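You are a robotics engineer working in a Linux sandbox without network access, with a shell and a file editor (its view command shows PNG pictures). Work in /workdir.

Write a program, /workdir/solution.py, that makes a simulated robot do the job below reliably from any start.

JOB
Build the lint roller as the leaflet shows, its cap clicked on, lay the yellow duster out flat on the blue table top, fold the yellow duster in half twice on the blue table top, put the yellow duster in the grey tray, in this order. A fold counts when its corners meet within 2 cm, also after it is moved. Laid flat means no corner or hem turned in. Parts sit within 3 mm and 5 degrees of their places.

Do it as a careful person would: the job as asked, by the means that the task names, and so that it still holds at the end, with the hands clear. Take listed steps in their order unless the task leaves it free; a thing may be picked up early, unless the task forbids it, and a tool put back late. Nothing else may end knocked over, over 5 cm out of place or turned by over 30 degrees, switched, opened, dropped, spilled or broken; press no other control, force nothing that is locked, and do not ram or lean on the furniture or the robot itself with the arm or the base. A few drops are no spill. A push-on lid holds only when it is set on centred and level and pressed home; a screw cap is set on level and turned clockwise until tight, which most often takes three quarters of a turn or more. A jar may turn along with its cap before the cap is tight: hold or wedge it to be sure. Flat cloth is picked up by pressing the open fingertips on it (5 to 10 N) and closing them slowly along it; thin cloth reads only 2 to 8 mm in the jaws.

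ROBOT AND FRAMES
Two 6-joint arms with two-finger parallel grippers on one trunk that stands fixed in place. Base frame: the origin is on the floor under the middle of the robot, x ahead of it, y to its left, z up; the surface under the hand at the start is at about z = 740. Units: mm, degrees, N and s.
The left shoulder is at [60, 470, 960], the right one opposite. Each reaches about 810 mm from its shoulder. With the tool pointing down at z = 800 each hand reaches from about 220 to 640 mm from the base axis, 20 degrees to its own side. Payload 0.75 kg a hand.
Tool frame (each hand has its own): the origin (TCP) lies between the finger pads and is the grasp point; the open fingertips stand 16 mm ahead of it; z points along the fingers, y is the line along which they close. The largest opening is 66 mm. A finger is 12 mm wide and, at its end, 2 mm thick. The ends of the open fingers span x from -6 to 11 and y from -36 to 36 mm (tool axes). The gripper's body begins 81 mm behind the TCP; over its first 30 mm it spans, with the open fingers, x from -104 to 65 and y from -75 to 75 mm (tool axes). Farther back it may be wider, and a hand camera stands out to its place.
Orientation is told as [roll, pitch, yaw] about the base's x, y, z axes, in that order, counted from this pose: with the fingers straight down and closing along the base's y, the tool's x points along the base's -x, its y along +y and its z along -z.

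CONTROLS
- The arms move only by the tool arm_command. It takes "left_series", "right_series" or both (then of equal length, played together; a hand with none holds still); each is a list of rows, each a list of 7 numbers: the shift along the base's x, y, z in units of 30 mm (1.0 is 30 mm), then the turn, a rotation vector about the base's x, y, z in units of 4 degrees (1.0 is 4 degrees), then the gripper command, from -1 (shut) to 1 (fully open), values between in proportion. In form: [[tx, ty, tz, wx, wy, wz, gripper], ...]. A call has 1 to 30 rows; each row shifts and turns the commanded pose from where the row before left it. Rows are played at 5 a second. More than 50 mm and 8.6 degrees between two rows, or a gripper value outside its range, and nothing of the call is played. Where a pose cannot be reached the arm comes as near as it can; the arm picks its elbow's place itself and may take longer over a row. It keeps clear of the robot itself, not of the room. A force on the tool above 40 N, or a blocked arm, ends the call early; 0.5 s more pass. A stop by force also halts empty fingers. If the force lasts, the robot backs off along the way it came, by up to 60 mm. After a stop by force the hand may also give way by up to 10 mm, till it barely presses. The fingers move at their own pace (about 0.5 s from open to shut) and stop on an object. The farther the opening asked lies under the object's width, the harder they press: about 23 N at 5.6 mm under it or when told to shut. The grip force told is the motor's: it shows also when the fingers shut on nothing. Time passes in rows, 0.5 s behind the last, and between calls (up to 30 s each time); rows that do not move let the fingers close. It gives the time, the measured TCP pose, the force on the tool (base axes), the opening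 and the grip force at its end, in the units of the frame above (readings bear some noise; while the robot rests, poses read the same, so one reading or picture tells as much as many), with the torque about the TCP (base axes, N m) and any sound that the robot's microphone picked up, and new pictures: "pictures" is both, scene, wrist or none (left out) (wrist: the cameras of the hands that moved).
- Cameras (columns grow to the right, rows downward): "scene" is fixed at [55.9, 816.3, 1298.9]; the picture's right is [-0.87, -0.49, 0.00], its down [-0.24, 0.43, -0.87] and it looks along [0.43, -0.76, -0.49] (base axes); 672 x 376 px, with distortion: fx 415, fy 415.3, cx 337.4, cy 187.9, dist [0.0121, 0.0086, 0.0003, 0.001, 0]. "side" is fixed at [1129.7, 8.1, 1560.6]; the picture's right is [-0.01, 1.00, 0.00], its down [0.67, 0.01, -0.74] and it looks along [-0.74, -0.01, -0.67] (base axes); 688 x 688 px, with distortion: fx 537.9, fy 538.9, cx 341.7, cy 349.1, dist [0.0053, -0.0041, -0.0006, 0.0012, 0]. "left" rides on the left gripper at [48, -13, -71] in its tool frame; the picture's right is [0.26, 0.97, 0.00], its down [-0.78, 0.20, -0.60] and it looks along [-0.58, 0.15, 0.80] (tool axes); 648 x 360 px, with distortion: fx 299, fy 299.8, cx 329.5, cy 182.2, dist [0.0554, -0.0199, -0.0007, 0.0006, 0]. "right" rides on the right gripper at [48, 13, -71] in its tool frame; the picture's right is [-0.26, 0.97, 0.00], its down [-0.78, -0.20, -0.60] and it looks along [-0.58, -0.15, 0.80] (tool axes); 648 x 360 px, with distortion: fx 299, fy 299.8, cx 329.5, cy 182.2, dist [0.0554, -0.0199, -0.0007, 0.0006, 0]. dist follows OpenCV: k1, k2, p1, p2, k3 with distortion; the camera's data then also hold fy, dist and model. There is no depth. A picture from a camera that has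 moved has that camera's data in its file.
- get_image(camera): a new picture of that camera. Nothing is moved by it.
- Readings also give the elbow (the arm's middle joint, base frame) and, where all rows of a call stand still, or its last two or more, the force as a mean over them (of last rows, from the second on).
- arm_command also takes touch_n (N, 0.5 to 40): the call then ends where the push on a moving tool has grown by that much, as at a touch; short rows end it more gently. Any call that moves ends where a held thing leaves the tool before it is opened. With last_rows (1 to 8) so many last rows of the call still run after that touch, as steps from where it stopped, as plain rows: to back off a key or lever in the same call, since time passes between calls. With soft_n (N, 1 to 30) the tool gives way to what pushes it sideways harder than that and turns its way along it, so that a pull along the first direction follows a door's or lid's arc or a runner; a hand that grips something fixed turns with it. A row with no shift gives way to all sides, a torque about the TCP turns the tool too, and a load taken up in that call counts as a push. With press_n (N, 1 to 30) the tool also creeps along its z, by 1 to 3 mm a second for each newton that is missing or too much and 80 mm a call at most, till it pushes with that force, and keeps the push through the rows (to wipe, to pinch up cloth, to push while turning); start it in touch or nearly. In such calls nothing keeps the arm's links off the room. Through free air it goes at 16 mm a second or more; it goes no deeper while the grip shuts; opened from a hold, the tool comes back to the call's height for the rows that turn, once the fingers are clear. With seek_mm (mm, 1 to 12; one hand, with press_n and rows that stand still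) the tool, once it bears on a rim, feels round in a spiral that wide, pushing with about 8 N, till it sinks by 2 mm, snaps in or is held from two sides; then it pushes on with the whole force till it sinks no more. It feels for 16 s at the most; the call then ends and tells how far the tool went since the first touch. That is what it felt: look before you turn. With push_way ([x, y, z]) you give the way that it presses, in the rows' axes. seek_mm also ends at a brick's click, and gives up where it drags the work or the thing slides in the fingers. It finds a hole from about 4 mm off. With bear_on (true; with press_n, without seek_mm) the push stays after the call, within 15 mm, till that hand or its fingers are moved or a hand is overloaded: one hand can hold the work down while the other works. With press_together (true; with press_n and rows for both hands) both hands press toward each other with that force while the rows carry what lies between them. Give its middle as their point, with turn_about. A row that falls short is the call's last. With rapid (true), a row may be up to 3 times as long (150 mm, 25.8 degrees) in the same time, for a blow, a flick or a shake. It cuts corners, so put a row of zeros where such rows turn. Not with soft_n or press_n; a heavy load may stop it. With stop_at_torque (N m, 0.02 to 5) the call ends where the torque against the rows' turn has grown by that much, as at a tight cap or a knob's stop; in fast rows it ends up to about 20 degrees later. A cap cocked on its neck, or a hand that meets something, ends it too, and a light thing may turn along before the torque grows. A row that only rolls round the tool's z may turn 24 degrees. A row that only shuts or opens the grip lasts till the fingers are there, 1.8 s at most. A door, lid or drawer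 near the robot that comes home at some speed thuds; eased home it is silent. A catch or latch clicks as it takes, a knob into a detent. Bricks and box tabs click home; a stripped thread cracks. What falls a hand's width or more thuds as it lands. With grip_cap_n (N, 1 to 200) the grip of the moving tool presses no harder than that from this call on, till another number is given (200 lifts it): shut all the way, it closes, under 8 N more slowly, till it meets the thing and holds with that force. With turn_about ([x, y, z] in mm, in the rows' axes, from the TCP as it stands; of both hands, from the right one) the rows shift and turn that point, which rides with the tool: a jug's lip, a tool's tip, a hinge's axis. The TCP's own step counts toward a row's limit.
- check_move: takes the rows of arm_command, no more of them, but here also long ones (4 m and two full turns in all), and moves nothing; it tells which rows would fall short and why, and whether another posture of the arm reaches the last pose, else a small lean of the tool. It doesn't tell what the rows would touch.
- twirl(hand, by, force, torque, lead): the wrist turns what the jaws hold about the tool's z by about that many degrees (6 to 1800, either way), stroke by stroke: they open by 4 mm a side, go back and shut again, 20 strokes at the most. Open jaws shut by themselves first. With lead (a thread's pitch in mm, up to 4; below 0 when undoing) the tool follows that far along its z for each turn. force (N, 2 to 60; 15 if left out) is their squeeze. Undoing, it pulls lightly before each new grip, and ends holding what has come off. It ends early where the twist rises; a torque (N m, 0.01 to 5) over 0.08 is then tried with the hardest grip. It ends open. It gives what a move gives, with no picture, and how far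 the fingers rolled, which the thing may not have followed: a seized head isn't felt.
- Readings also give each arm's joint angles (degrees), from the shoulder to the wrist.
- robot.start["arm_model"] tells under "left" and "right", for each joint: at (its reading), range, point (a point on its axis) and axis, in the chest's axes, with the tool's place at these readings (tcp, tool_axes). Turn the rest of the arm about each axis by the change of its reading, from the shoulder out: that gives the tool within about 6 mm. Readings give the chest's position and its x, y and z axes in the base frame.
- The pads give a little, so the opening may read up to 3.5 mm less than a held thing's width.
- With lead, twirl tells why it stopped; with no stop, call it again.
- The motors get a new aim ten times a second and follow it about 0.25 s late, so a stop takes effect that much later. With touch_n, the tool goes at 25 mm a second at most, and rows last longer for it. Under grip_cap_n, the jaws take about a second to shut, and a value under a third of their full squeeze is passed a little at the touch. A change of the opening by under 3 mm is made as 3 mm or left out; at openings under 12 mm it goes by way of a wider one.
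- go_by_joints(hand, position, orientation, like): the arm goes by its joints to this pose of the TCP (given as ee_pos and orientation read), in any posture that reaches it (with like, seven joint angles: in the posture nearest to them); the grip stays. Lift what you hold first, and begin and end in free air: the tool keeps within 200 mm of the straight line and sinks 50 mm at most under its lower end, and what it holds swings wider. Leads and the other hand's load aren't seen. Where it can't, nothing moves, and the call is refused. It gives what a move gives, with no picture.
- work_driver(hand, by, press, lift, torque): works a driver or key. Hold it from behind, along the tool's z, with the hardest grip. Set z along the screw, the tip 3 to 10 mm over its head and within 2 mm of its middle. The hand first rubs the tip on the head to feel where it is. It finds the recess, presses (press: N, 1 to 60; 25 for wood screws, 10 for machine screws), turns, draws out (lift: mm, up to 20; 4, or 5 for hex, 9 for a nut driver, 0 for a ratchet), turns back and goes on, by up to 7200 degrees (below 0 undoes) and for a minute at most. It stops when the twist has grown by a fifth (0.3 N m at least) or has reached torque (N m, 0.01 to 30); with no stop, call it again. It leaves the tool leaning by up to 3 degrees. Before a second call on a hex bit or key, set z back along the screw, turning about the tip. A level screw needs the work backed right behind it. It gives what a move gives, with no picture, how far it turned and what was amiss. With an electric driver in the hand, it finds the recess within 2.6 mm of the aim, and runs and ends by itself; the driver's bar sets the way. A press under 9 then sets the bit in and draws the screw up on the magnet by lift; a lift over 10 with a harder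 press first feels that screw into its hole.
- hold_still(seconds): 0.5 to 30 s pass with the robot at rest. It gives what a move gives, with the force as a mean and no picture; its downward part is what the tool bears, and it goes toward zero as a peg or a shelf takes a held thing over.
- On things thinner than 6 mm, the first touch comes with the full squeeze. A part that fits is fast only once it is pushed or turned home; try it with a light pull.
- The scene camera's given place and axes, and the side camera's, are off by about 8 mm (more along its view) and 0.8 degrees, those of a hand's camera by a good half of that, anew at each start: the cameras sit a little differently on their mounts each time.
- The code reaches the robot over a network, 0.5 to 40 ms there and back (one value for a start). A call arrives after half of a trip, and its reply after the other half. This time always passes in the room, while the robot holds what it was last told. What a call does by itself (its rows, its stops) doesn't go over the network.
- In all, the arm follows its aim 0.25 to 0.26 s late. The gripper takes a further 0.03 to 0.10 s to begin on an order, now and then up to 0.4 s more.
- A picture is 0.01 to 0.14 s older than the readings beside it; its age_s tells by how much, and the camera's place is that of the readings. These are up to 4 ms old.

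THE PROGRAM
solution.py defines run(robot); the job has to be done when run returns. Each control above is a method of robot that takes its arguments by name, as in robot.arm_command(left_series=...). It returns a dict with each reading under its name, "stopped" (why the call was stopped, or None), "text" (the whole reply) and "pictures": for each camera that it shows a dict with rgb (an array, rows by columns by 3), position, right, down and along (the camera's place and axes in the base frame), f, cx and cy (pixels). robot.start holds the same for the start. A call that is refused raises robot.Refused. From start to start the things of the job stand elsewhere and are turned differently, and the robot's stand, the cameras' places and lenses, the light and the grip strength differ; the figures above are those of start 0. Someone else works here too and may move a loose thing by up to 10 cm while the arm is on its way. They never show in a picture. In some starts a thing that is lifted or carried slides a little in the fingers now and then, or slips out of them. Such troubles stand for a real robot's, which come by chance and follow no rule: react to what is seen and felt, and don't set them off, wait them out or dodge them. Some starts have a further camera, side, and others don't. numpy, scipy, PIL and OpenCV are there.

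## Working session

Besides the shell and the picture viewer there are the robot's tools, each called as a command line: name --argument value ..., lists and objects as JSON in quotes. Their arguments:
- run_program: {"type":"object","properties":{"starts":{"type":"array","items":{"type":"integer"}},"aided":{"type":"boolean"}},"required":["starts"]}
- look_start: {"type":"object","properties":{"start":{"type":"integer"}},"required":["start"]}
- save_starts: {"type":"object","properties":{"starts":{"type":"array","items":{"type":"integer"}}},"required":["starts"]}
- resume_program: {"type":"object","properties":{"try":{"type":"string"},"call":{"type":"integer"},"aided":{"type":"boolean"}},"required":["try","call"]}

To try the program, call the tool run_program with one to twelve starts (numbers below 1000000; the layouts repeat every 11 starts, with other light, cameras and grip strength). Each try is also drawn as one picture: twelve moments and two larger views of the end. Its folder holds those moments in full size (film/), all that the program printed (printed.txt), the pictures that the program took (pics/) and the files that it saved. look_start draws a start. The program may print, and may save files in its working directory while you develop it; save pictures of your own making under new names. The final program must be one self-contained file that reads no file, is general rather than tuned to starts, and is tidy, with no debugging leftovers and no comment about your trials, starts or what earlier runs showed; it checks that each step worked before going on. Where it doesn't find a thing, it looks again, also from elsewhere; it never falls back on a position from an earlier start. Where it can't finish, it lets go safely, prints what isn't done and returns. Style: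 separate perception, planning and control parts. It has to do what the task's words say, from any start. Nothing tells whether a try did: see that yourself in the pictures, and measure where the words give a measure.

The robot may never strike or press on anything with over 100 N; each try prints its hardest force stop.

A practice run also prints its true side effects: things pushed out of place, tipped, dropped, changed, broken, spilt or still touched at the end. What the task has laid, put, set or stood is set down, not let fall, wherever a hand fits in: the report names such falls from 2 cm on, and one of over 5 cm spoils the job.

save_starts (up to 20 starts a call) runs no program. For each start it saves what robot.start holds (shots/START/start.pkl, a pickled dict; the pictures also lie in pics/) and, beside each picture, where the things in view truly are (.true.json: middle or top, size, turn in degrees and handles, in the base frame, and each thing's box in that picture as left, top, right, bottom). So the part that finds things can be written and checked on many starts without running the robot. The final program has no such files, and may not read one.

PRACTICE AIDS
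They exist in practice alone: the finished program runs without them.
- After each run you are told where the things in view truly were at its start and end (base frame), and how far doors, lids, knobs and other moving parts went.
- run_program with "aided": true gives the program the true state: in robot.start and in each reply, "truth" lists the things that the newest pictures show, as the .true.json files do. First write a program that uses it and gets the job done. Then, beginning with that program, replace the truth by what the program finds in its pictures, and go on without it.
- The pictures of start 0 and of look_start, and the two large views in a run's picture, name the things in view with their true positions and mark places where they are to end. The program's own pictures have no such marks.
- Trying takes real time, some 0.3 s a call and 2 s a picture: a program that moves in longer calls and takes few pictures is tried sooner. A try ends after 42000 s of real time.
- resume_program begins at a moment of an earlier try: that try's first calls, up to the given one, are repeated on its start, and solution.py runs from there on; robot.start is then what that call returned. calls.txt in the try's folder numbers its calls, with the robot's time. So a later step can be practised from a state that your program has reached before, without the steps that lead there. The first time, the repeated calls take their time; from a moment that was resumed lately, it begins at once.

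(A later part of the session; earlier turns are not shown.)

```bash
cd /workdir; cat src/j_folding.py
```

```text
# ======================================================================================
# The job: folding the duster and putting it away
# ======================================================================================

# Carried corners come to lie this much farther than their flap is long, as one layer or two take up their slack.
FLAP_GAINS = {1: 0, 2: 4}
LANDING = [(-105, 124), (-69, 104), (-33, 64), (-15, 36), (0, SWEEP_HEIGHT)]


def look_at_rectangle(rig, centre, size, z=CLOTH_Z):
    """The corners of the duster, which has to lie near a place as a rectangle of a given length and width."""
    aheads = (-130, 0, 130) if size[0] > 200 else (-70, 70)
    cloth = look_over(rig, "right", [centre + [ahead, 0] for ahead in aheads], 15, z)
    corners = cloth.corners()
    errors = np.sort(sides_of(corners))[::-1] - np.repeat(size, 2)
    c=duster(rig,tag=f'RECT {size} sides {sides_of(corners)} faults {np.array(rim_faults(cloth,corners))}'); note('GAPS',np.sort(norm(c[:,None,:2]-c[None,:,:2])[np.triu_indices(4,1)]).round()) #D
    if errors.max() > 22 or errors.min() < -18:
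        raise Setback("the duster doesn't lie as it should")
    return corners


def see_corner(rig, hand, guess, ways, **options):
    """Where a hand's camera shows a corner of the duster whose sides run two given ways."""
    view = rig.look(hand, **options)
    for shift in sorted(product((0, 22, -22), repeat=2), key=norm):
        corner = find_corner(view, guess + np.array(shift) @ ways, ways)
        if corner is not None:
            better = find_corner(view, corner, ways)
            note('  corner',hand,guess,shift,corner,better) #D
            return corner if better is None else better
    raise Setback("a corner of the duster doesn't show")


def stance_at(rig, hand, edge, inward, layers, azimuth, lean=0):
    pose = plan_edge_grip(rig.scene, rig.arms[hand], edge, inward, layers, azimuth, lean)
    if pose is None:
        raise Setback("there is no room to take the duster's edge")
    return pose


def draw_ahead(rig, line, inward):
    """Slide an edge away from the robot's base until the hands can take it. Returns by how much."""
    shift = too_near_by(line) * inward
    if norm(shift) > 8:
        poses = {hand: stance_at(rig, hand, line.end(hand) + DRAW_DEPTH * inward, inward, 1, line.azimuth(hand), line.lean(hand))
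                 for hand in HANDS}
        for hand in HANDS:
            rig.travel(hand, backed_off(poses[hand], 42), opening=PINCH_OPENING)
        touch_down(rig, poses)
        rig.move_all({hand: rig.pose(hand).shifted(at_height(shift + 10 * inward, 0)) for hand in HANDS}, 4, **PRESS)
        rig.move_all({hand: backed_off(rig.pose(hand), 50) for hand in HANDS}, 10)
        park(rig, ["left"])
        duster(rig,tag='drawn ahead') #D
    return shift


def take_corner(rig, hand, corner, line, inward, layers):
    """Take a corner of the edge that runs along a line, with a flap between the fingers.

    Returns the flap's length and the corner's distance to the side. Only an upright finger gets under all the layers.
    """
    ways = inward, -SIDES[hand] * toward(line.angle)

    def plan():
        return stance_at(rig, hand, corner + MARGINS[layers][hand] * ways[1], inward, layers, line.azimuth(hand))

    rig.travel(hand, backed_off(plan(), 42), opening=EDGE_OPENINGS[layers])
    corner = see_corner(rig, hand, corner, ways)
    touch_down(rig, {hand: plan()}, 10)
    level(rig, hand)
    corner = see_corner(rig, hand, corner, ways, **FIRM_PRESS)
    overhang = np.array(ways) @ (rig.tips(hand)[:2] + EDGE_OPENINGS[layers] / 2 * inward - corner)
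    o0=overhang.round(1); t0=rig.tips(hand); duster(rig,tag=f'pressed {rig.tips(hand)}') #D
    gather(rig, {hand: scooping(rig.pose(hand), inward, layers)}, FIRM_PRESS)
    t1=rig.tips(hand) #D
    check_hold(rig, [hand])
    # The right hand comes first, and then leans away for both.
    axes = tool_axes(line.azimuth(hand), sum(map(line.lean, HANDS)) * (hand == "right"))
    rig.lead({hand: [Pose(at_height(rig.tips(hand)[:2] - 4 * inward, TABLE_Z + 7), axes)]}, 4)
    red = find_line(rig.look(hand), rig.tips(hand)[:2], inward, np.arange(18, 54, 0.5), CLOTH_Z + 2 * layers)
    tips=rig.tips(hand)[:2]; c=duster(rig,tag=f'shut {rig.tips(hand)}'); note('  =FLAP',hand,o0,'seen',red and round(LINE_SPACING-red),LAST[0],'w',rig.width(hand),'h',round(rig.tips(hand)[2]-740),'moved',(np.array(ways)@(t1-t0)[:2]).round(),'rel',[np.r_[np.array(ways)@(p[:2]-tips),p[2]-rig.tips(hand)[2]].round().tolist() for p in c if norm(p[:2]-tips)<70]) #D
    return overhang if red is None else np.array([LINE_SPACING - red, overhang[1]])


def take_edge(rig, ends, layers):
    """Take the duster's near edge at both its ends. Returns the line that the hands hold, and what each end overhangs."""
    edge = line_through(ends)
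    inward = toward(edge.angle - 90)
    shift = draw_ahead(rig, grip_line(ends, MARGINS[layers]), inward)
    line = grip_line(ends, MARGINS[layers]).shifted(shift)
    right = take_corner(rig, "right", ends["right"] + shift, line, inward, layers)
    # Raising a flap draws the edge's other end along.
    drawn = rig.tips("right")[:2] - line.end("right") - FLAPS[layers] * inward - 8 * toward(line.angle)
    left = take_corner(rig, "left", ends["left"] + shift + drawn, line, inward, layers)
    span = CLOTH_SIZE / layers - left[1] - right[1] - 4 * layers
    return Line(line_between(rig).centre, edge.angle, span), {"left": left, "right": right}


def see_far_edge(rig, line, ends):
    """Where the cameras show the ends of the edge that lies ahead of the hands, given roughly; or None."""
    way, across = toward(line.angle - 90), toward(line.angle)
    views = {hand: rig.look(hand) for hand in HANDS}
    left = find_corner(views["left"], ends["left"], (-way, -across))
    if left is None:
        return None
    guess = ends["right"] + left - ends["left"]
    if line.span > CLOTH_SIZE / 2:
        right = find_corner(views["right"], guess, (-way, across))
    else:
        edge = find_edge(views["right"], guess - 12 * way + 35 * across, heading(-way), CLOTH_Z + 2)
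        right = None if edge is None else guess - (12 + edge) * way
    note('  far corner',ends['left'],left,guess,right) #D
    return {"left": left, "right": guess if right is None else right}


def lay_on(rig, line, overhangs, ends, gain):
    """Bring the carried edge down on the far edge, whose ends are roughly known, and let go. Returns them as seen."""
    way, seen = toward(line.angle - 90), None
    for step in LANDING:
        if rig.tips("left")[2] > TABLE_Z + 50:
            seen = see_far_edge(rig, line, ends) or seen
            ends = seen or ends
        elif seen is None:
            raise Setback("the duster's far corner doesn't show")
        goal = landing_line(ends, overhangs, line.span, gain)
        rig.lead(goal.stops(toward(goal.angle - 90), [step]), 8, rest=0)
    rig.lead(goal.stops(toward(goal.angle - 90), LANDING[-1:]), 8, rest=0)
    duster(rig,tag=f'landed {rig.tips("left")} {rig.tips("right")} {goal.end("left")} {goal.end("right")}') #D
    check_hold(rig)
    sweep_off(rig, way, 36)
    park(rig)
    return ends


def fold(rig, centre, layers):
    """Carry the near edge of the duster over onto its far edge. Returns the middle of the folded duster."""
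    corners = look_at_rectangle(rig, centre, (CLOTH_SIZE, CLOTH_SIZE / layers))
    line, overhangs = take_edge(rig, end_of(corners, -side_along(corners, toward(0))), layers)
    # The duster is first drawn toward the robot, which brings its far edge within easy reach.
    way = toward(line.angle - 90)
    height, _ = plan_draw_back(rig.scene, rig.arms, line, way)
    back, far = ((x - line.centre[0]) / way[0] for x in (DRAW_BACK, FAR_EDGES[height]))
    rig.lead(line.stops(way, [(0, 45), (-15, 110), (back, height), (far - 205, 122)]), 12)
    check_hold(rig)
    line = line._replace(span=min(line.span, line_between(rig).span + 1))
    checkpoint(rig,f'upright{layers}'); note(line,overhangs,height); duster(rig,tag='upright') #D
    ends = {hand: line.end(hand) + (far - 10) * way + side * overhangs[hand][1] * toward(line.angle) for hand, side in SIDES.items()}
    return line_through(lay_on(rig, line, overhangs, ends, FLAP_GAINS[layers])).centre - CLOTH_SIZE / 4 * way


def turn_strip(rig, centre):
    """Slide the once folded duster round on the table until it points away from the robot. Returns its middle."""
    corners = look_at_rectangle(rig, centre, (CLOTH_SIZE, CLOTH_SIZE / 2))
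    plan = plan_turn(rig.scene, rig.arms, Line(corners.mean(0), heading(side_along(corners, toward(90))), CLOTH_SIZE))
    if plan is None:
        raise Setback("there is no room to turn the duster")
    centre, stops = plan
    note('turn to',centre,round(LAST[0])) #D
    poses = {hand: within_reach(rig.arms[hand], *stops[hand][0]) for hand in HANDS}
    for hand in HANDS:
        rig.travel(hand, backed_off(poses[hand], 42), opening=SHUT)
    touch_down(rig, poses)
    rig.lead({hand: stops[hand][1:] for hand in HANDS}, 6, rest=0, **PRESS)
    duster(rig,tag='turned') #D
    unload(rig, HANDS, PRESS)
    bring_to_height(rig, HANDS, 45)
    park(rig, HANDS[::-1])
    return centre


def sweep_off(rig, way, length):
    """Let go of the standing flaps, and stroke them flat over a length along a way."""
    starts = {hand: Pose(at_height(rig.tips(hand), TABLE_Z + SWEEP_HEIGHT), rig.pose(hand).R) for hand in HANDS}
    rig.move_all({hand: rig.pose(hand).shifted(at_height(SWEEP_OPENING / 2 * way, 0)) for hand in HANDS}, 3,
                 rest=0, opening=SWEEP_OPENING, gradually=True)
    [rig.look(h) for h in HANDS]; duster(rig,tag=f'opened {[rig.tips(h) for h in HANDS]}') #D
    for ahead in SWEEP_OPENING / 2 + np.linspace(0, length, 4)[1:]:
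        rig.lead({hand: [starts[hand].shifted(at_height(ahead * way, 0))] for hand in HANDS}, 4, rest=0)
    duster(rig,tag=f'swept {[rig.tips(h) for h in HANDS]}') #D
    rig.move_all({hand: rig.pose(hand).shifted(60 * UP) for hand in HANDS}, 10, rest=0)


def turn_packet(rig, centre, goal, way):
    """Slide the folded duster to a place, and turn it so that its last fold, which faces the robot, faces a given way."""
    corners = look_at_rectangle(rig, centre, (CLOTH_SIZE / 2,) * 2, CLOTH_Z + 6)
    turn = wrap(heading(way) - heading(side_along(corners, toward(180))))
    stops = [stop(*corners.mean(0) + share * (goal - corners.mean(0)), TABLE_Z + 5, 20 + (share - 0.5) * turn)
             for share in np.linspace(0, 1, 5)]
    pose = tips_at(*stops[0])
    rig.travel("right", backed_off(pose, 50), opening=OPEN)
    touch_down(rig, {"right": pose}, 14)
    rig.lead({"right": stops[1:]}, 5, rest=0, **PRESS)
    rig.look('right',**PRESS) #D
    unload(rig, ["right"], PRESS)
    bring_to_height(rig, ["right"], 60)
    gaps(rig,'packet turned') #D


def put_in_tray(rig, centre):
    """Take the folded duster by its last fold, which holds all its layers, and draw it in over the tray's wall."""
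    locate_tray(rig)
    tray = rig.scene.tray
    way = -tray.R[:2, 1]
    ready = tray.p[:2] - 275 * way
    turn_packet(rig, centre, ready, way)
    for _ in range(4):
        corners = look_at_rectangle(rig, ready, (CLOTH_SIZE / 2,) * 2, CLOTH_Z + 6)
        inward = unit(side_along(corners, -way))
        pose = stance_at(rig, "right", corners[np.argsort(corners @ inward)[:2]].mean(0), inward, 4, heading(inward) - 90)
        rig.travel("right", pose.shifted(50 * UP), opening=EDGE_OPENINGS[4])
        touch_down(rig, {"right": pose}, 16)
        level(rig, "right")
        rig.look('right',**FIRM_PRESS) #D
        gather(rig, {"right": scooping(rig.pose("right"), inward, 4)}, FIRM_PRESS)
        rig.look('right'); gaps(rig,f'scooped {rig.width("right")}') #D
        if 2.4 < rig.width("right") < 20:
            break
        release(rig, ["right"])
    else:
        raise Setback("the folded duster can't be picked up")
    # The less the duster is bent on its way, the less its layers shift.
    first, last = rig.tips("right")[:2], tray.p[:2] + (CLOTH_SIZE / 4 - FLAPS[4] + 12) * way
    rig.lead({"right": [stop(*place, TABLE_Z + height, heading(way) + 90) for place, height in (
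        (first + 12 * way, 25), (first + 40 * way, 49), (last - 110 * way, 46), (last - 60 * way, 37), (last, 20))]}, 10)
    check_hold(rig, ["right"])
    gaps(rig,'in') #D
    release(rig, ["right"])
    corners = look_at_rectangle(rig, tray.p[:2], (CLOTH_SIZE / 2,) * 2, TRAY_FLOOR + 8)
    note('INTRAY',corners-tray.p[:2]); closeup(rig,'=END') #D
    if not rig.scene.in_tray(corners, 0):
        raise Setback("the duster doesn't lie within the tray")


# ======================================================================================
# The job as a whole
# ======================================================================================

STEPS = ("build the lint roller", "lay the duster out flat", "fold the duster twice", "put the duster in the tray")


def do_job(rig):
    """Does the job, and yields from time to time how many of its steps stand done."""
    survey(rig)
    checkpoint(rig,'survey') #D
    build_roller(rig)
    for _ in range(8):
        yield 1
        try:
            budget() #D
            locate_tray(rig)
            centre = Spreading(rig).run()
            checkpoint(rig,'flat'); note(centre) #D
            yield 2
            centre = fold(rig, centre, 1)
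            checkpoint(rig,'fold1'); note(centre); gaps(rig,'=FOLD1') #D
            centre = turn_strip(rig, centre)
            checkpoint(rig,'turned'); note(centre) #D
            centre = fold(rig, centre, 2)
            checkpoint(rig,'fold2'); note(centre); closeup(rig,'=FOLD2') #D
            yield 3
            put_in_tray(rig, centre)
            yield 4
            return
        except Setback as setback:
            print(f"Spreading the duster anew: {setback}.")
            clear_hands(rig)
    raise Failure("the duster keeps going astray")


def run(robot):
    rig, done = Rig(robot), 0
    try:
        for done in do_job(rig):
            continue
    except (Failure, Setback, robot.Refused) as reason:
        print(f"Giving up: {reason}. Not done: {'; '.join(STEPS[done:])}.")
    if rig.held[BUILDER] is not None:
        let_go(rig)
    clear_hands(rig)
```

```bash
cd /workdir; for s in 64 68 70 72 73 74 75; do echo "== $s"; grep -aE -A8 'upright' runs/107_start$s/out.txt | grep -aE 'upright|far corner|landed|anew' | cut -c1-230; grep -aE 'Line\(' runs/107_start$s/out.txt | cut -c1-250; done
```

```text
== 64
[654] t=952 rt=2186 checkpoint upright1
[655] t=952 rt=2187 upright [[277, 61, 858], [274, -269, 880], [471, -285, 741], [473, 62, 741]] open 0.62 top 880.0 
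[657] t=953 rt=2192   far corner [473.7  57.7] [477.8  58.1] [ 470.2 -287.8] [ 466.1 -291.3]
[660] t=957 rt=2203   far corner [477.8  58.1] [477.3  58.1] [ 465.6 -291.2] [ 466.1 -291.3]
[663] t=960 rt=2213   far corner [477.3  58.1] [476.8  58.1] [ 465.6 -291.2] [ 467.1 -291.3]
[666] t=964 rt=2224   far corner [476.8  58.1] [476.8  58.1] [ 467.1 -291.3] [ 467.2 -290.8]
[670] t=968 rt=2241 landed [447.9  34.6 750.1] [ 434.3 -279.7  750.3] [447.4  36.1] [ 433.8 -279.5] [[446, 50, 749], [437, -275, 770], [475, -292, 741], [473, 59, 741]] open 0.5 top 770.0 
[766] t=1134 rt=2694 checkpoint upright2
[767] t=1134 rt=2695 upright [[283, 10, 882], [470, 21, 746], [469, 35, 741], [281, 26, 856]] open 0.3 top 883.0 
Spreading the duster anew: the duster's far corner doesn't show.
[654] t=952 rt=2186 Line(centre=array([ 307.6, -110.5]), angle=np.float32(88.75216), span=np.float64(315.86272833708034)) {'left': array([28.3, 13.8]), 'right': array([33.8, 16.4])} 110
[766] t=1134 rt=2694 Line(centre=array([315.7, -55.1]), angle=np.float32(82.93046), span=np.float64(107.58492209659919)) {'left': array([25.8, 30.7]), 'right': array([24.8, 26.2])} 110
== 68
[1100] t=1564 rt=4500 checkpoint upright1
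[1101] t=1564 rt=4501 upright [[297, 105, 874], [256, -229, 860], [452, -267, 741], [493, 69, 750]] open 0.64 top 874.0 
[1103] t=1566 rt=4507   far corner [490.4  85.6] [492.5  73.7] [ 450.7 -269.8] [ 456.7 -274.5]
[1106] t=1570 rt=4525   far corner [492.5  73.7] [497.5  73.6] [ 461.7 -274.6] [ 455.5 -267.8]
[1109] t=1573 rt=4540   far corner [497.5  73.6] [495.9  72.8] [ 453.9 -268.6] [ 454.9 -268.7]
[1112] t=1577 rt=4556   far corner [495.9  72.8] [495.5  73.4] [ 454.4 -268.2] [ 455.2 -266.3]
[1116] t=1580 rt=4575 landed [476.7  61.  748.4] [ 430.2 -247.2  750.8] [476.1  61. ] [ 428.9 -247.5] [[477, 71, 761], [427, -261, 749], [454, -267, 741], [495, 66, 748]] open 0.49 top 763.0 
[1216] t=1745 rt=4995 checkpoint upright2
[1217] t=1745 rt=4996 upright [[247, 3, 878], [436, -10, 758], [441, -6, 741], [252, -15, 874]] open 0.31 top 883.0 
[1222] t=1750 rt=5014   far corner [447.8  -5.8] [442.7  -9.7] [ 437.1 -173.1] [ 442.1 -173.3]
[1225] t=1753 rt=5024   far corner [442.7  -9.7] [442.2  -8.2] [ 441.7 -171.7] [ 442.2 -171.8]
[1232] t=1760 rt=5050 landed [413.  -34.7 750.9] [ 413.8 -144.5  752.2] [413.2 -35.4] [ 412.5 -146. ] [[406, -4, 766], [438, -4, 749], [441, -7, 741], [410, -24, 761]] open 0.24 top 773.0 
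[1100] t=1564 rt=4500 Line(centre=array([313.2, -62.5]), angle=np.float32(83.060646), span=np.float64(312.13005680679555)) {'left': array([17.3, 12.3]), 'right': array([28.8, 21.5])} 110
[1216] t=1745 rt=4995 Line(centre=array([304.5, -83.6]), angle=np.float32(88.050896), span=np.float64(110.64569906494236)) {'left': array([24.8, 27.3]), 'right': array([25.8, 25.6])} 150
== 70
[907] t=1306 rt=3393 checkpoint upright1
[908] t=1306 rt=3394 upright [[284, -180, 871], [458, -199, 741], [477, 152, 742], [276, 149, 880]] open 0.59 top 880.0 
[910] t=1307 rt=3401   far corner [472.6 160.3] [482.5 154.1] [ 477.2 -191.8] None
[913] t=1311 rt=3419   far corner [482.5 154.1] [481.  154.2] [ 475.7 -191.8] [ 462.6 -200.6]
[916] t=1314 rt=3433   far corner [481.  154.2] [480.5 154.2] [ 462.1 -200.6] [ 462.1 -200.6]
[919] t=1318 rt=3452   far corner [480.5 154.2] [480.  154.2] [ 461.6 -200.6] [ 462.1 -200.1]
[923] t=1321 rt=3473 landed [453.8 128.5 751. ] [ 438.6 -186.2  751.4] [453.4 129.1] [ 437.9 -186.3] [[448, -201, 761], [462, -198, 741], [481, 151, 742], [452, 126, 770]] open 0.46 top 770.0 
[1019] t=1487 rt=4033 checkpoint upright2
[1020] t=1487 rt=4034 upright [[405, 22, 741], [410, 12, 741], [227, 11, 866], [238, 10, 870]] open 0.3 top 888.0 
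[1025] t=1492 rt=4061   far corner [422.9  -2. ] [414.5  16.1] [ 404.7 -148.1] None
[1035] t=1502 rt=4122 landed [378.5 -16.3 754.2] [ 368.7 -115.3  751.3] [378.4 -13.2] [ 369.2 -116. ] [[411, 27, 741], [416, 16, 741], [377, 15, 758], [390, 13, 763]] open 0.24 top 782.0 
[907] t=1306 rt=3393 Line(centre=array([304. ,  -6.7]), angle=np.float32(89.12517), span=np.float64(315.7443809039976)) {'left': array([25.3, 11.7]), 'right': array([24.8, 18.6])} 110
[1019] t=1487 rt=4033 Line(centre=array([312.4, -78.5]), angle=np.float32(86.59939), span=np.float64(103.22740179485113)) {'left': array([29.3, 31.4]), 'right': array([34.3, 29.8])} 190
== 72
[856] t=1173 rt=2784 checkpoint upright1
[857] t=1173 rt=2784 upright [[457, 125, 741], [459, -223, 741], [269, -230, 860], [263, 94, 873]] open 0.6 top 885.0 
[859] t=1175 rt=2792   far corner [468.1 114.4] [467.5 129.4] [ 471.2 -216.6] [ 474.4 -227.5]
[862] t=1178 rt=2807   far corner [467.5 129.4] [466.  128.9] [ 472.9 -228. ] [ 472.4 -227.6]
[865] t=1181 rt=2819   far corner [466.  128.9] [466.5 128.9] [ 472.9 -227.5] [ 472.4 -227.6]
[868] t=1185 rt=2833   far corner [466.5 128.9] [467.  128.4] [ 472.9 -228. ] [ 472.3 -227.1]
[872] t=1188 rt=2848 landed [430.3  95.8 750.6] [ 439.6 -212.9  750.2] [430.1  95.8] [ 439.6 -213.2] [[455, 126, 741], [459, -223, 741], [432, -228, 749], [418, 92, 761]] open 0.5 top 774.0 
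[972] t=1355 rt=3435 checkpoint upright2
[973] t=1355 rt=3436 upright [[216, 2, 865], [393, 7, 741], [396, -4, 761], [222, -2, 880]] open 0.3 top 891.0 
Spreading the duster anew: the duster's far corner doesn't show.
[856] t=1173 rt=2784 Line(centre=array([294.7, -58.5]), angle=np.float32(90.621445), span=np.float64(309.0664441660552)) {'left': array([37.8, 16.5]), 'right': array([32.3, 20.4])} 110
[972] t=1355 rt=3435 Line(centre=array([307.8, -79. ]), angle=np.float32(86.30908), span=np.float64(106.56691188107521)) {'left': array([11.3, 30.9]), 'right': array([29.8, 29.2])} 190
== 73
[722] t=978 rt=2381 checkpoint upright1
[723] t=978 rt=2382 upright [[271, 11, 861], [272, -318, 860], [474, -328, 742], [471, 25, 741]] open 0.61 top 871.0 
[725] t=979 rt=2387   far corner [469.3  16.6] [475.7  22.1] [ 477.2 -323.9] [ 476.8 -330.9]
[728] t=983 rt=2403   far corner [475.7  22.1] [475.2  21.6] [ 476.3 -331.4] [ 476.8 -331.9]
[731] t=986 rt=2416   far corner [475.2  21.6] [474.7  22.1] [ 476.3 -331.4] [ 477.3 -331.9]
[734] t=990 rt=2429   far corner [474.7  22.1] [474.7  22.6] [ 477.3 -331.4] [ 477.3 -331.9]
[738] t=994 rt=2446 landed [450.7  -5.9 750.6] [ 449.1 -320.1  749.3] [449.9  -5. ] [ 450.4 -319.6] [[446, 4, 750], [448, -324, 749], [470, -331, 744], [472, 24, 741]] open 0.48 top 768.0 
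[839] t=1166 rt=2894 checkpoint upright2
[840] t=1166 rt=2895 upright [[214, 22, 856], [390, 7, 751], [397, 18, 742], [220, -9, 859]] open 0.31 top 886.0 
Spreading the duster anew: the duster's far corner doesn't show.
[722] t=978 rt=2381 Line(centre=array([ 299.2, -154.4]), angle=np.float32(90.249825), span=np.float64(314.55791068670976)) {'left': array([24.8, 12.9]), 'right': array([26.8, 18.5])} 110
[839] t=1166 rt=2894 Line(centre=array([306.7, -66.9]), angle=np.float32(90.0), span=np.float64(114.83147583329696)) {'left': array([27.3, 29.8]), 'right': array([28.3, 22.3])} 190
== 74
[846] t=1227 rt=3146 checkpoint upright1
[847] t=1227 rt=3147 upright [[469, 72, 745], [474, -272, 741], [276, -282, 869], [273, 58, 867]] open 0.59 top 873.0 
[849] t=1229 rt=3155   far corner [467.6  69.1] [474.5  75.2] [ 479.4 -270.2] [ 474.9 -272.7]
[852] t=1233 rt=3174   far corner [474.5  75.2] [472.   74.7] [ 472.4 -273.3] [ 473.4 -272.8]
[855] t=1236 rt=3190   far corner [472.   74.7] [471.   74.7] [ 472.4 -272.8] [ 472.9 -272.8]
[858] t=1240 rt=3210   far corner [471.   74.7] [470.5  74.7] [ 472.4 -272.8] [ 472.9 -272.3]
[862] t=1243 rt=3235 landed [435.4  54.2 748. ] [ 443.3 -261.2  751.2] [438.   53.7] [ 442.4 -261.6] [[465, 70, 741], [474, -278, 741], [445, -280, 759], [435, 60, 754]] open 0.49 top 760.0 
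[967] t=1421 rt=3832 checkpoint upright2
[968] t=1421 rt=3833 upright [[229, 0, 872], [401, 22, 741], [404, 17, 744], [234, 7, 884]] open 0.3 top 886.0 
Spreading the duster anew: the duster's far corner doesn't show.
[846] t=1227 rt=3146 Line(centre=array([ 298.8, -104.2]), angle=np.float32(90.80989), span=np.float64(315.32531612313204)) {'left': array([32.8, 13.2]), 'right': array([30.3, 16.9])} 110
[967] t=1421 rt=3832 Line(centre=array([310.4, -80. ]), angle=np.float32(86.52908), span=np.float64(112.74629631100944)) {'left': array([23.8, 29.5]), 'right': array([23.3, 24.8])} 190
== 75
[880] t=1265 rt=2831 checkpoint upright1
[881] t=1265 rt=2832 upright [[275, 59, 860], [277, -283, 858], [475, -288, 742], [469, 55, 741]] open 0.61 top 875.0 
[883] t=1267 rt=2838   far corner [472.   61.1] [478.   58.5] [ 473.9 -287.5] [ 470.8 -294.4]
[886] t=1270 rt=2851   far corner [478.   58.5] [479.5  57. ] [ 472.3 -296. ] [ 471.8 -294.5]
[889] t=1274 rt=2863   far corner [479.5  57. ] [478.5  56. ] [ 470.8 -295.4] [ 472.3 -295. ]
[892] t=1277 rt=2878   far corner [478.5  56. ] [478.  56.] [ 471.8 -295. ] [ 472.8 -295. ]
[896] t=1281 rt=2897 landed [451.3  34.  749.9] [ 445.6 -284.5  750.9] [450.7  34.2] [ 445.2 -284.6] [[449, 45, 749], [449, -294, 749], [480, -288, 743], [475, 58, 741]] open 0.48 top 765.0 
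[994] t=1449 rt=3398 checkpoint upright2
[995] t=1449 rt=3399 upright [[286, 39, 879], [477, 9, 756], [475, 24, 742], [283, 7, 861]] open 0.31 top 888.0 
Spreading the duster anew: the duster's far corner doesn't show.
[880] t=1265 rt=2831 Line(centre=array([ 304. , -107.6]), angle=np.float32(89.32197), span=np.float64(318.91098778781844)) {'left': array([26.8, 11.2]), 'right': array([27.8, 15.9])} 110
[994] t=1449 rt=3398 Line(centre=array([320.2, -59.4]), angle=np.float32(83.83224), span=np.float64(108.78232290787217)) {'left': array([27.8, 31.7]), 'right': array([22.8, 22.3])} 110
```

```bash
cd /workdir; cat src/d_cloth.py src/g_survey.py; cat dev/cl.py dev/x_all.py; cat mk.sh lay.sh
```

```text
# ======================================================================================
# Perception: the duster
# ======================================================================================

CLOTH_SIZE = 350.0
CLOTH_Z = TABLE_Z + 1.5
CLOTH_AREA = (150, -660), (790, 440)
# Red lines divide the duster into six strips each way.
LINE_SPACING = CLOTH_SIZE / 6


class Silhouette:
    """Where the views show the duster over the table; what any of them shows bare is left out."""

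    def __init__(self, views, low, high, pitch, z=CLOTH_Z):
        grid = level_grid(low, high, z, pitch)
        self.low, self.pitch = grid[0, 0, :2], pitch
        cloth, bare = np.zeros((2, *grid.shape[:2]), np.float32)
        for view in views:
            pixels, yellow = view.project(grid), view.colours["yellow"]
            cloth = np.maximum(cloth, view.sample(yellow * view.free, pixels))
            bare = np.maximum(bare, view.sample((1 - yellow) * view.free * np.maximum(
                view.colours["table"], view.colours["lit"]), pixels))
        mask = cv2.morphologyEx(((cloth > 0.5) & (bare < 0.5)).astype(np.uint8), cv2.MORPH_OPEN, np.ones((2, 2)))
        contours = cv2.findContours(mask, cv2.RETR_EXTERNAL, cv2.CHAIN_APPROX_NONE)[0]
        contour = max(contours, key=cv2.contourArea, default=np.zeros((1, 1, 2), np.int32))
        self.mask = cv2.drawContours(np.zeros_like(mask), [contour], 0, 1, -1)
        self.depth = pitch * (cv2.distanceTransform(self.mask, cv2.DIST_L2, 5) - 0.5)
        self.area = pitch ** 2 * cv2.contourArea(contour)
        columns, rows = contour[:, 0].T
        self.rim = grid[rows, columns, :2]
        # Where the rim has no bare table next to it, the duster may go on out of sight.
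        size = 2 * int(np.ceil(5 / pitch)) + 1
        self.sure = cv2.dilate(bare, np.ones((size, size), np.uint8))[rows, columns] > 0.5
        self.views,self.grid=views,grid #D

    def inside(self, points):
        """How far the points lie within the rim."""
        cells = ((points - self.low) / self.pitch).astype(np.float32).reshape(len(points), -1, 2)
        return cv2.remap(self.depth, cells[..., 1], cells[..., 0], cv2.INTER_LINEAR).reshape(points.shape[:-1])

    def centre(self):
        return self.low + self.pitch * np.argwhere(self.mask).mean(0)

    def tip(self, way):
        """The point of the rim that lies farthest along a direction."""
        return self.rim[(self.rim @ way).argmax()]

    def corners(self):
        """The corners, counterclockwise, of the four straight lines that fit the rim best."""
        corners = cv2.boxPoints(cv2.minAreaRect(self.rim.astype(np.float32))).astype(float)
        corners = corners[np.argsort([heading(corner - corners.mean(0)) for corner in corners])]
        for reach in (25, 10, 5):
            lines = []
            for a, b in zip(corners, np.roll(corners, -1, 0)):
                share = (self.rim - a) @ (b - a) / norm(b - a) ** 2
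                points = self.rim[self.sure & (distance_to_segment(self.rim, a, b) < reach) & (np.abs(share - 0.5) < 0.46)]
                points = points if len(points) > 10 else np.array([a, b])
                dx, dy, x, y = cv2.fitLine(points.astype(np.float32), cv2.DIST_HUBER, 1.0, 0.01, 0.01).ravel()
                lines.append([dy, -dx, dx * y - dy * x])
            meets = np.cross(np.roll(lines, 1, 0), lines)
            if np.abs(meets[:, 2]).min() < 0.5:
                break
            corners = meets[:, :2] / meets[:, 2:]
        return corners


def sides_of(corners):
    return norm(np.roll(corners, -1, 0) - corners)


def rim_faults(silhouette, corners):
    """How far the worst corner is cut off, and how far the rim strays from the sides between the corners."""
    rim = silhouette.rim[silhouette.sure]
    stray = np.min([distance_to_segment(rim, a, b) for a, b in zip(corners, np.roll(corners, -1, 0))], 0)
    return max(norm(rim - corner).min() for corner in corners), np.percentile(stray, 99)


def side_along(corners, direction):
    """The side of a rectangle, as a vector, that points most nearly in a direction."""
    return max(np.roll(corners, -1, 0) - corners, key=lambda side: unit(side) @ direction)


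def cloth_pixels(view, place, azimuth, alongs, acrosses, z):
    """The pixels of a grid on the cloth round a place: rows along the azimuth, columns across it."""
    points = place + alongs[:, None, None] * toward(azimuth) + acrosses[:, None] * toward(azimuth + 90)
    return view.project(np.insert(points, 2, z, 2))


def find_edge(view, place, azimuth, z):
    """How far from a place, along the azimuth, the duster begins; None if that doesn't show."""
    alongs = np.arange(-45, 20, 0.5)
    pixels = cloth_pixels(view, place, azimuth, alongs, np.arange(-12.0, 13), z)
    steps = view.sample((2 * view.colours["yellow"] - 1) * view.free, pixels).mean(1)
    edge = np.cumsum(steps).argmin()
    return alongs[edge] if steps[:edge].sum() < -5 and steps[edge:].sum() > 10 else None


def find_corner(view, guess, ways, z=CLOTH_Z + 2):
    """The duster's corner near a guessed place, from which its sides run two given ways; None if it doesn't show."""
    edges = [find_edge(view, guess + 12 * a + 16 * b, heading(a), z) for a, b in (ways, ways[::-1])]
    return None if None in edges else guess + sum((12 + edge) * way for edge, way in zip(edges, ways))


def find_line(view, place, way, alongs, z=CLOTH_Z):
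    """At which of some distances from a place a red line crosses a given way on the duster; None if none shows."""
    redness = np.log((view.smooth[..., 0] + 8) / (view.smooth[..., 1] + 8))
    pixels = [np.hstack([cloth_pixels(view, place, heading(way), alongs + side + more, np.arange(-24.0, 25, 1 + more // 50), z)
                         for more in (0, LINE_SPACING)]) for side in (0, -5, 5)]
    here, *beside = (view.sample(redness, p) for p in pixels)
    weight = np.min([view.sample(view.colours["yellow"] * view.free, p) for p in pixels], 0)
    ridge = (here - 0.25 * np.min(beside, 0) - 0.75 * np.max(beside, 0)) * weight
    strength = np.convolve(ridge.sum(1) / np.maximum(weight.sum(1), 10), np.ones(5) / 5, "same")
    LAST[0]=round(strength.max(),3) #D
    return alongs[strength.argmax()] if strength.max() > 0.02 else None


# ======================================================================================
# The job: looking round
# ======================================================================================

def looking(x, y, z, azimuth, lean):
    return Pose(np.array([x, y, z], float), tool_axes(azimuth, lean))


PARKED = {"left": looking(300, 470, 1080, 0, 0), "right": looking(300, -440, 1080, 0, 0)}
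PART_VIEWS = {
    "left": [looking(330, 240, 1080, 0, 0), looking(370, 170, 1050, -10, -19), looking(320, 100, 1040, -50, -8),
             looking(370, 120, 1050, 55, -5), looking(370, 290, 1070, 0, -24), looking(380, 400, 1060, -25, -20),
             looking(430, 420, 1050, -95, 0), looking(280, 360, 1040, -15, 12)],
    "right": [looking(340, 0, 1050, 75, 15), looking(410, 0, 1010, 95, 18), looking(300, -20, 1010, 95, 5),
              looking(330, -60, 1060, 30, 5)],
}
TRAY_VIEWS = [looking(380, -300, 1080, 0, -15), looking(380, -420, 1080, 0, -20), looking(400, -280, 1070, -70, -10)]
SECOND_TRAY_VIEWS = [looking(430, -520, 1080, -40, -10), looking(470, -330, 1080, 0, 0), looking(400, -200, 1080, 0, -15)]
SECOND_VIEWS = [looking(450, 330, 1060, 0, -15), looking(430, 130, 1050, -30, 0), looking(330, 330, 1050, -100, -15),
                looking(330, 150, 1050, 70, -15), looking(350, 60, 1030, -60, 0)]


def tour(rig, hand, poses):
    views = []
    for pose in poses:
        rig.travel(hand, pose)
        views.append(rig.look(hand))
    return views


def park(rig, hands=HANDS):
    """Take the hands out of the way; one that the other arm has held up goes on afterward."""
    for hand in 2 * list(hands):
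        if norm(rig.pose(hand).p - PARKED[hand].p) > 45 or rig.openings[hand] != OPEN:
            rig.travel(hand, PARKED[hand], opening=OPEN)


def locate_tray(rig):
    """Find the tray where it stands now."""
    views = []
    for poses in (TRAY_VIEWS, SECOND_TRAY_VIEWS):
        views += tour(rig, "right", poses)
        tray = find_tray(views)
        if tray is not None:
            note('tray',tray.p,round(heading(tray.R[:,0]))) #D
            rig.scene.tray = tray
            return
    raise Failure("can't find the tray")


def survey(rig):
    """Calibrate the arms and their cameras, and find everything on the table."""
    scene = rig.scene
    tray_views = tour(rig, "right", TRAY_VIEWS)
    views = tour(rig, "left", PART_VIEWS["left"])
    rig.travel("left", PARKED["left"])
    views += tour(rig, "right", PART_VIEWS["right"])
    rig.travel("right", PARKED["right"])
    for arm in rig.arms.values():
        if not any(calibrate_mount(view) for view in tray_views + views if view.arm is arm):
            print(f"The {arm.hand} camera keeps its nominal place: the fingers don't show well.")
    for view in tray_views + views:
        view.refresh()
    sightings = {name: find_parts(views, name, *PARTS_AREA, spread=(10, 10, 10, 3, 3, 1)) for name in LOOKS}
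    if min(map(len, sightings.values())) < 2:
        views += tour(rig, "left", SECOND_VIEWS)
        sightings = {name: find_parts(views, name, *PARTS_AREA, spread=(10, 10, 10, 3, 3, 1)) for name in LOOKS}
    if not sightings["stand"]:
        raise Failure("can't find the roller's handle")
    scene.bodies = calibrate_joints(rig.arms.values(), {name: pairs for name, pairs in sightings.items() if pairs})
    for view in tray_views + views:
        view.refresh()
    scene.leaflet, scene.tray = find_leaflet(views), find_tray(tray_views)
    scene.front = find_table_front(tray_views + views)


def duster(rig,cam='side',tag=''):
    rig.robot.get_image(camera='side' if 'side' in rig.robot.start['pictures'] else 'scene'); t=SPY[0].truth.get('duster')
    if t is None: note(tag); return np.zeros((4,3))
    note(tag,[[int(x) for x in c] for c in t['own_corners']],'open',t['lies_open'],'top',t['top_z'],{k:v for k,v in t.items() if k not in('name','centre','corners','top_z','own_corners','lies_open')} or '')
    return np.array(t['own_corners'])
def START(): return int(os.getcwd().split('start')[-1])
def show(sil,tag,marks=(),corners=True):
    im=np.zeros((*sil.mask.shape,3),np.float32); w=np.zeros(sil.mask.shape,np.float32)
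    for v in sil.views:
        px=v.project(sil.grid); ray=unit(sil.grid-v.camera.p); k=v.sample(v.free.astype(np.float32),px)*ray[...,2]**2
        better=k>w; im[better]=v.sample(v.smooth,px)[better]; w=np.maximum(w,k)
    s=2 if sil.pitch>=1 else 1
    im=cv2.resize((255*(im/255)**0.8).astype(np.uint8),None,fx=s,fy=s,interpolation=cv2.INTER_CUBIC); f=lambda p:tuple(int(round(u)) for u in ((np.asarray(p)[:2]-sil.low)/sil.pitch+.5)[::-1]*s)
    for p,k in zip(sil.rim[::3],sil.sure[::3]): im[f(p)[::-1][0]%im.shape[0],f(p)[::-1][1]%im.shape[1]]=(0,0,255) if k else (255,0,255)
    for p in marks: cv2.circle(im,f(p),3,(255,0,0),-1)
    if corners and 'duster' in SPY[0].truth:
        for p in SPY[0].truth['duster']['own_corners']: cv2.circle(im,f(p),5,(0,255,0),1)
    if sil.pitch>1.5 and sil.area>0:
        c=f(sil.centre()); im=cv2.getRectSubPix(im,(520,520),c)
    cv2.imwrite(f'sil_{SPY[0].n:03d}_{tag}.png',im[::-1,::-1,::-1])
def RUN(): return int(os.getcwd().split('/')[-1].split('_')[0])
def own(rig):
    rig.robot.get_image(camera='side'); return np.array(SPY[0].truth['duster']['own_corners'])[:,:2]
LIMIT=4500
def budget():
    if time.time()-SPY[0].t0>LIMIT: raise Failure('dev time limit')
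def gaps(rig,tag):
    c=duster(rig,tag=tag); note('GAPS',np.sort(norm(c[:,None,:2]-c[None,:,:2])[np.triu_indices(4,1)]).round(),'rel',(c-c.mean(0)).round().astype(int).tolist()); return c
def closeup(rig,tag):
    c=gaps(rig,tag).mean(0)[:2]
    if c[0]>0: gaze(rig,'right',[c+[-20,-20] if tag=='=FOLD2' else c+[20,-20]],240,15); note('closeup')
def main(rig,spy):
    try:
        for done in do_job(rig): note('DONE',done)
    except Failure: traceback.print_exc(limit=-2,file=sys.stdout)
    clear_hands(rig)
#!/bin/sh
cd /workdir && cat dev/cl.py "$1" > dev/_x.py && python3 build.py dev/_x.py && python3 -c "compile(open('/workdir/solution.py').read(),'s','exec')" && echo built
#!/bin/sh
cd /workdir; (echo "VARIANT=$1"; cat ${2:-dev/x_lay.py}) > dev/_v.py; ./mk.sh dev/_v.py
```

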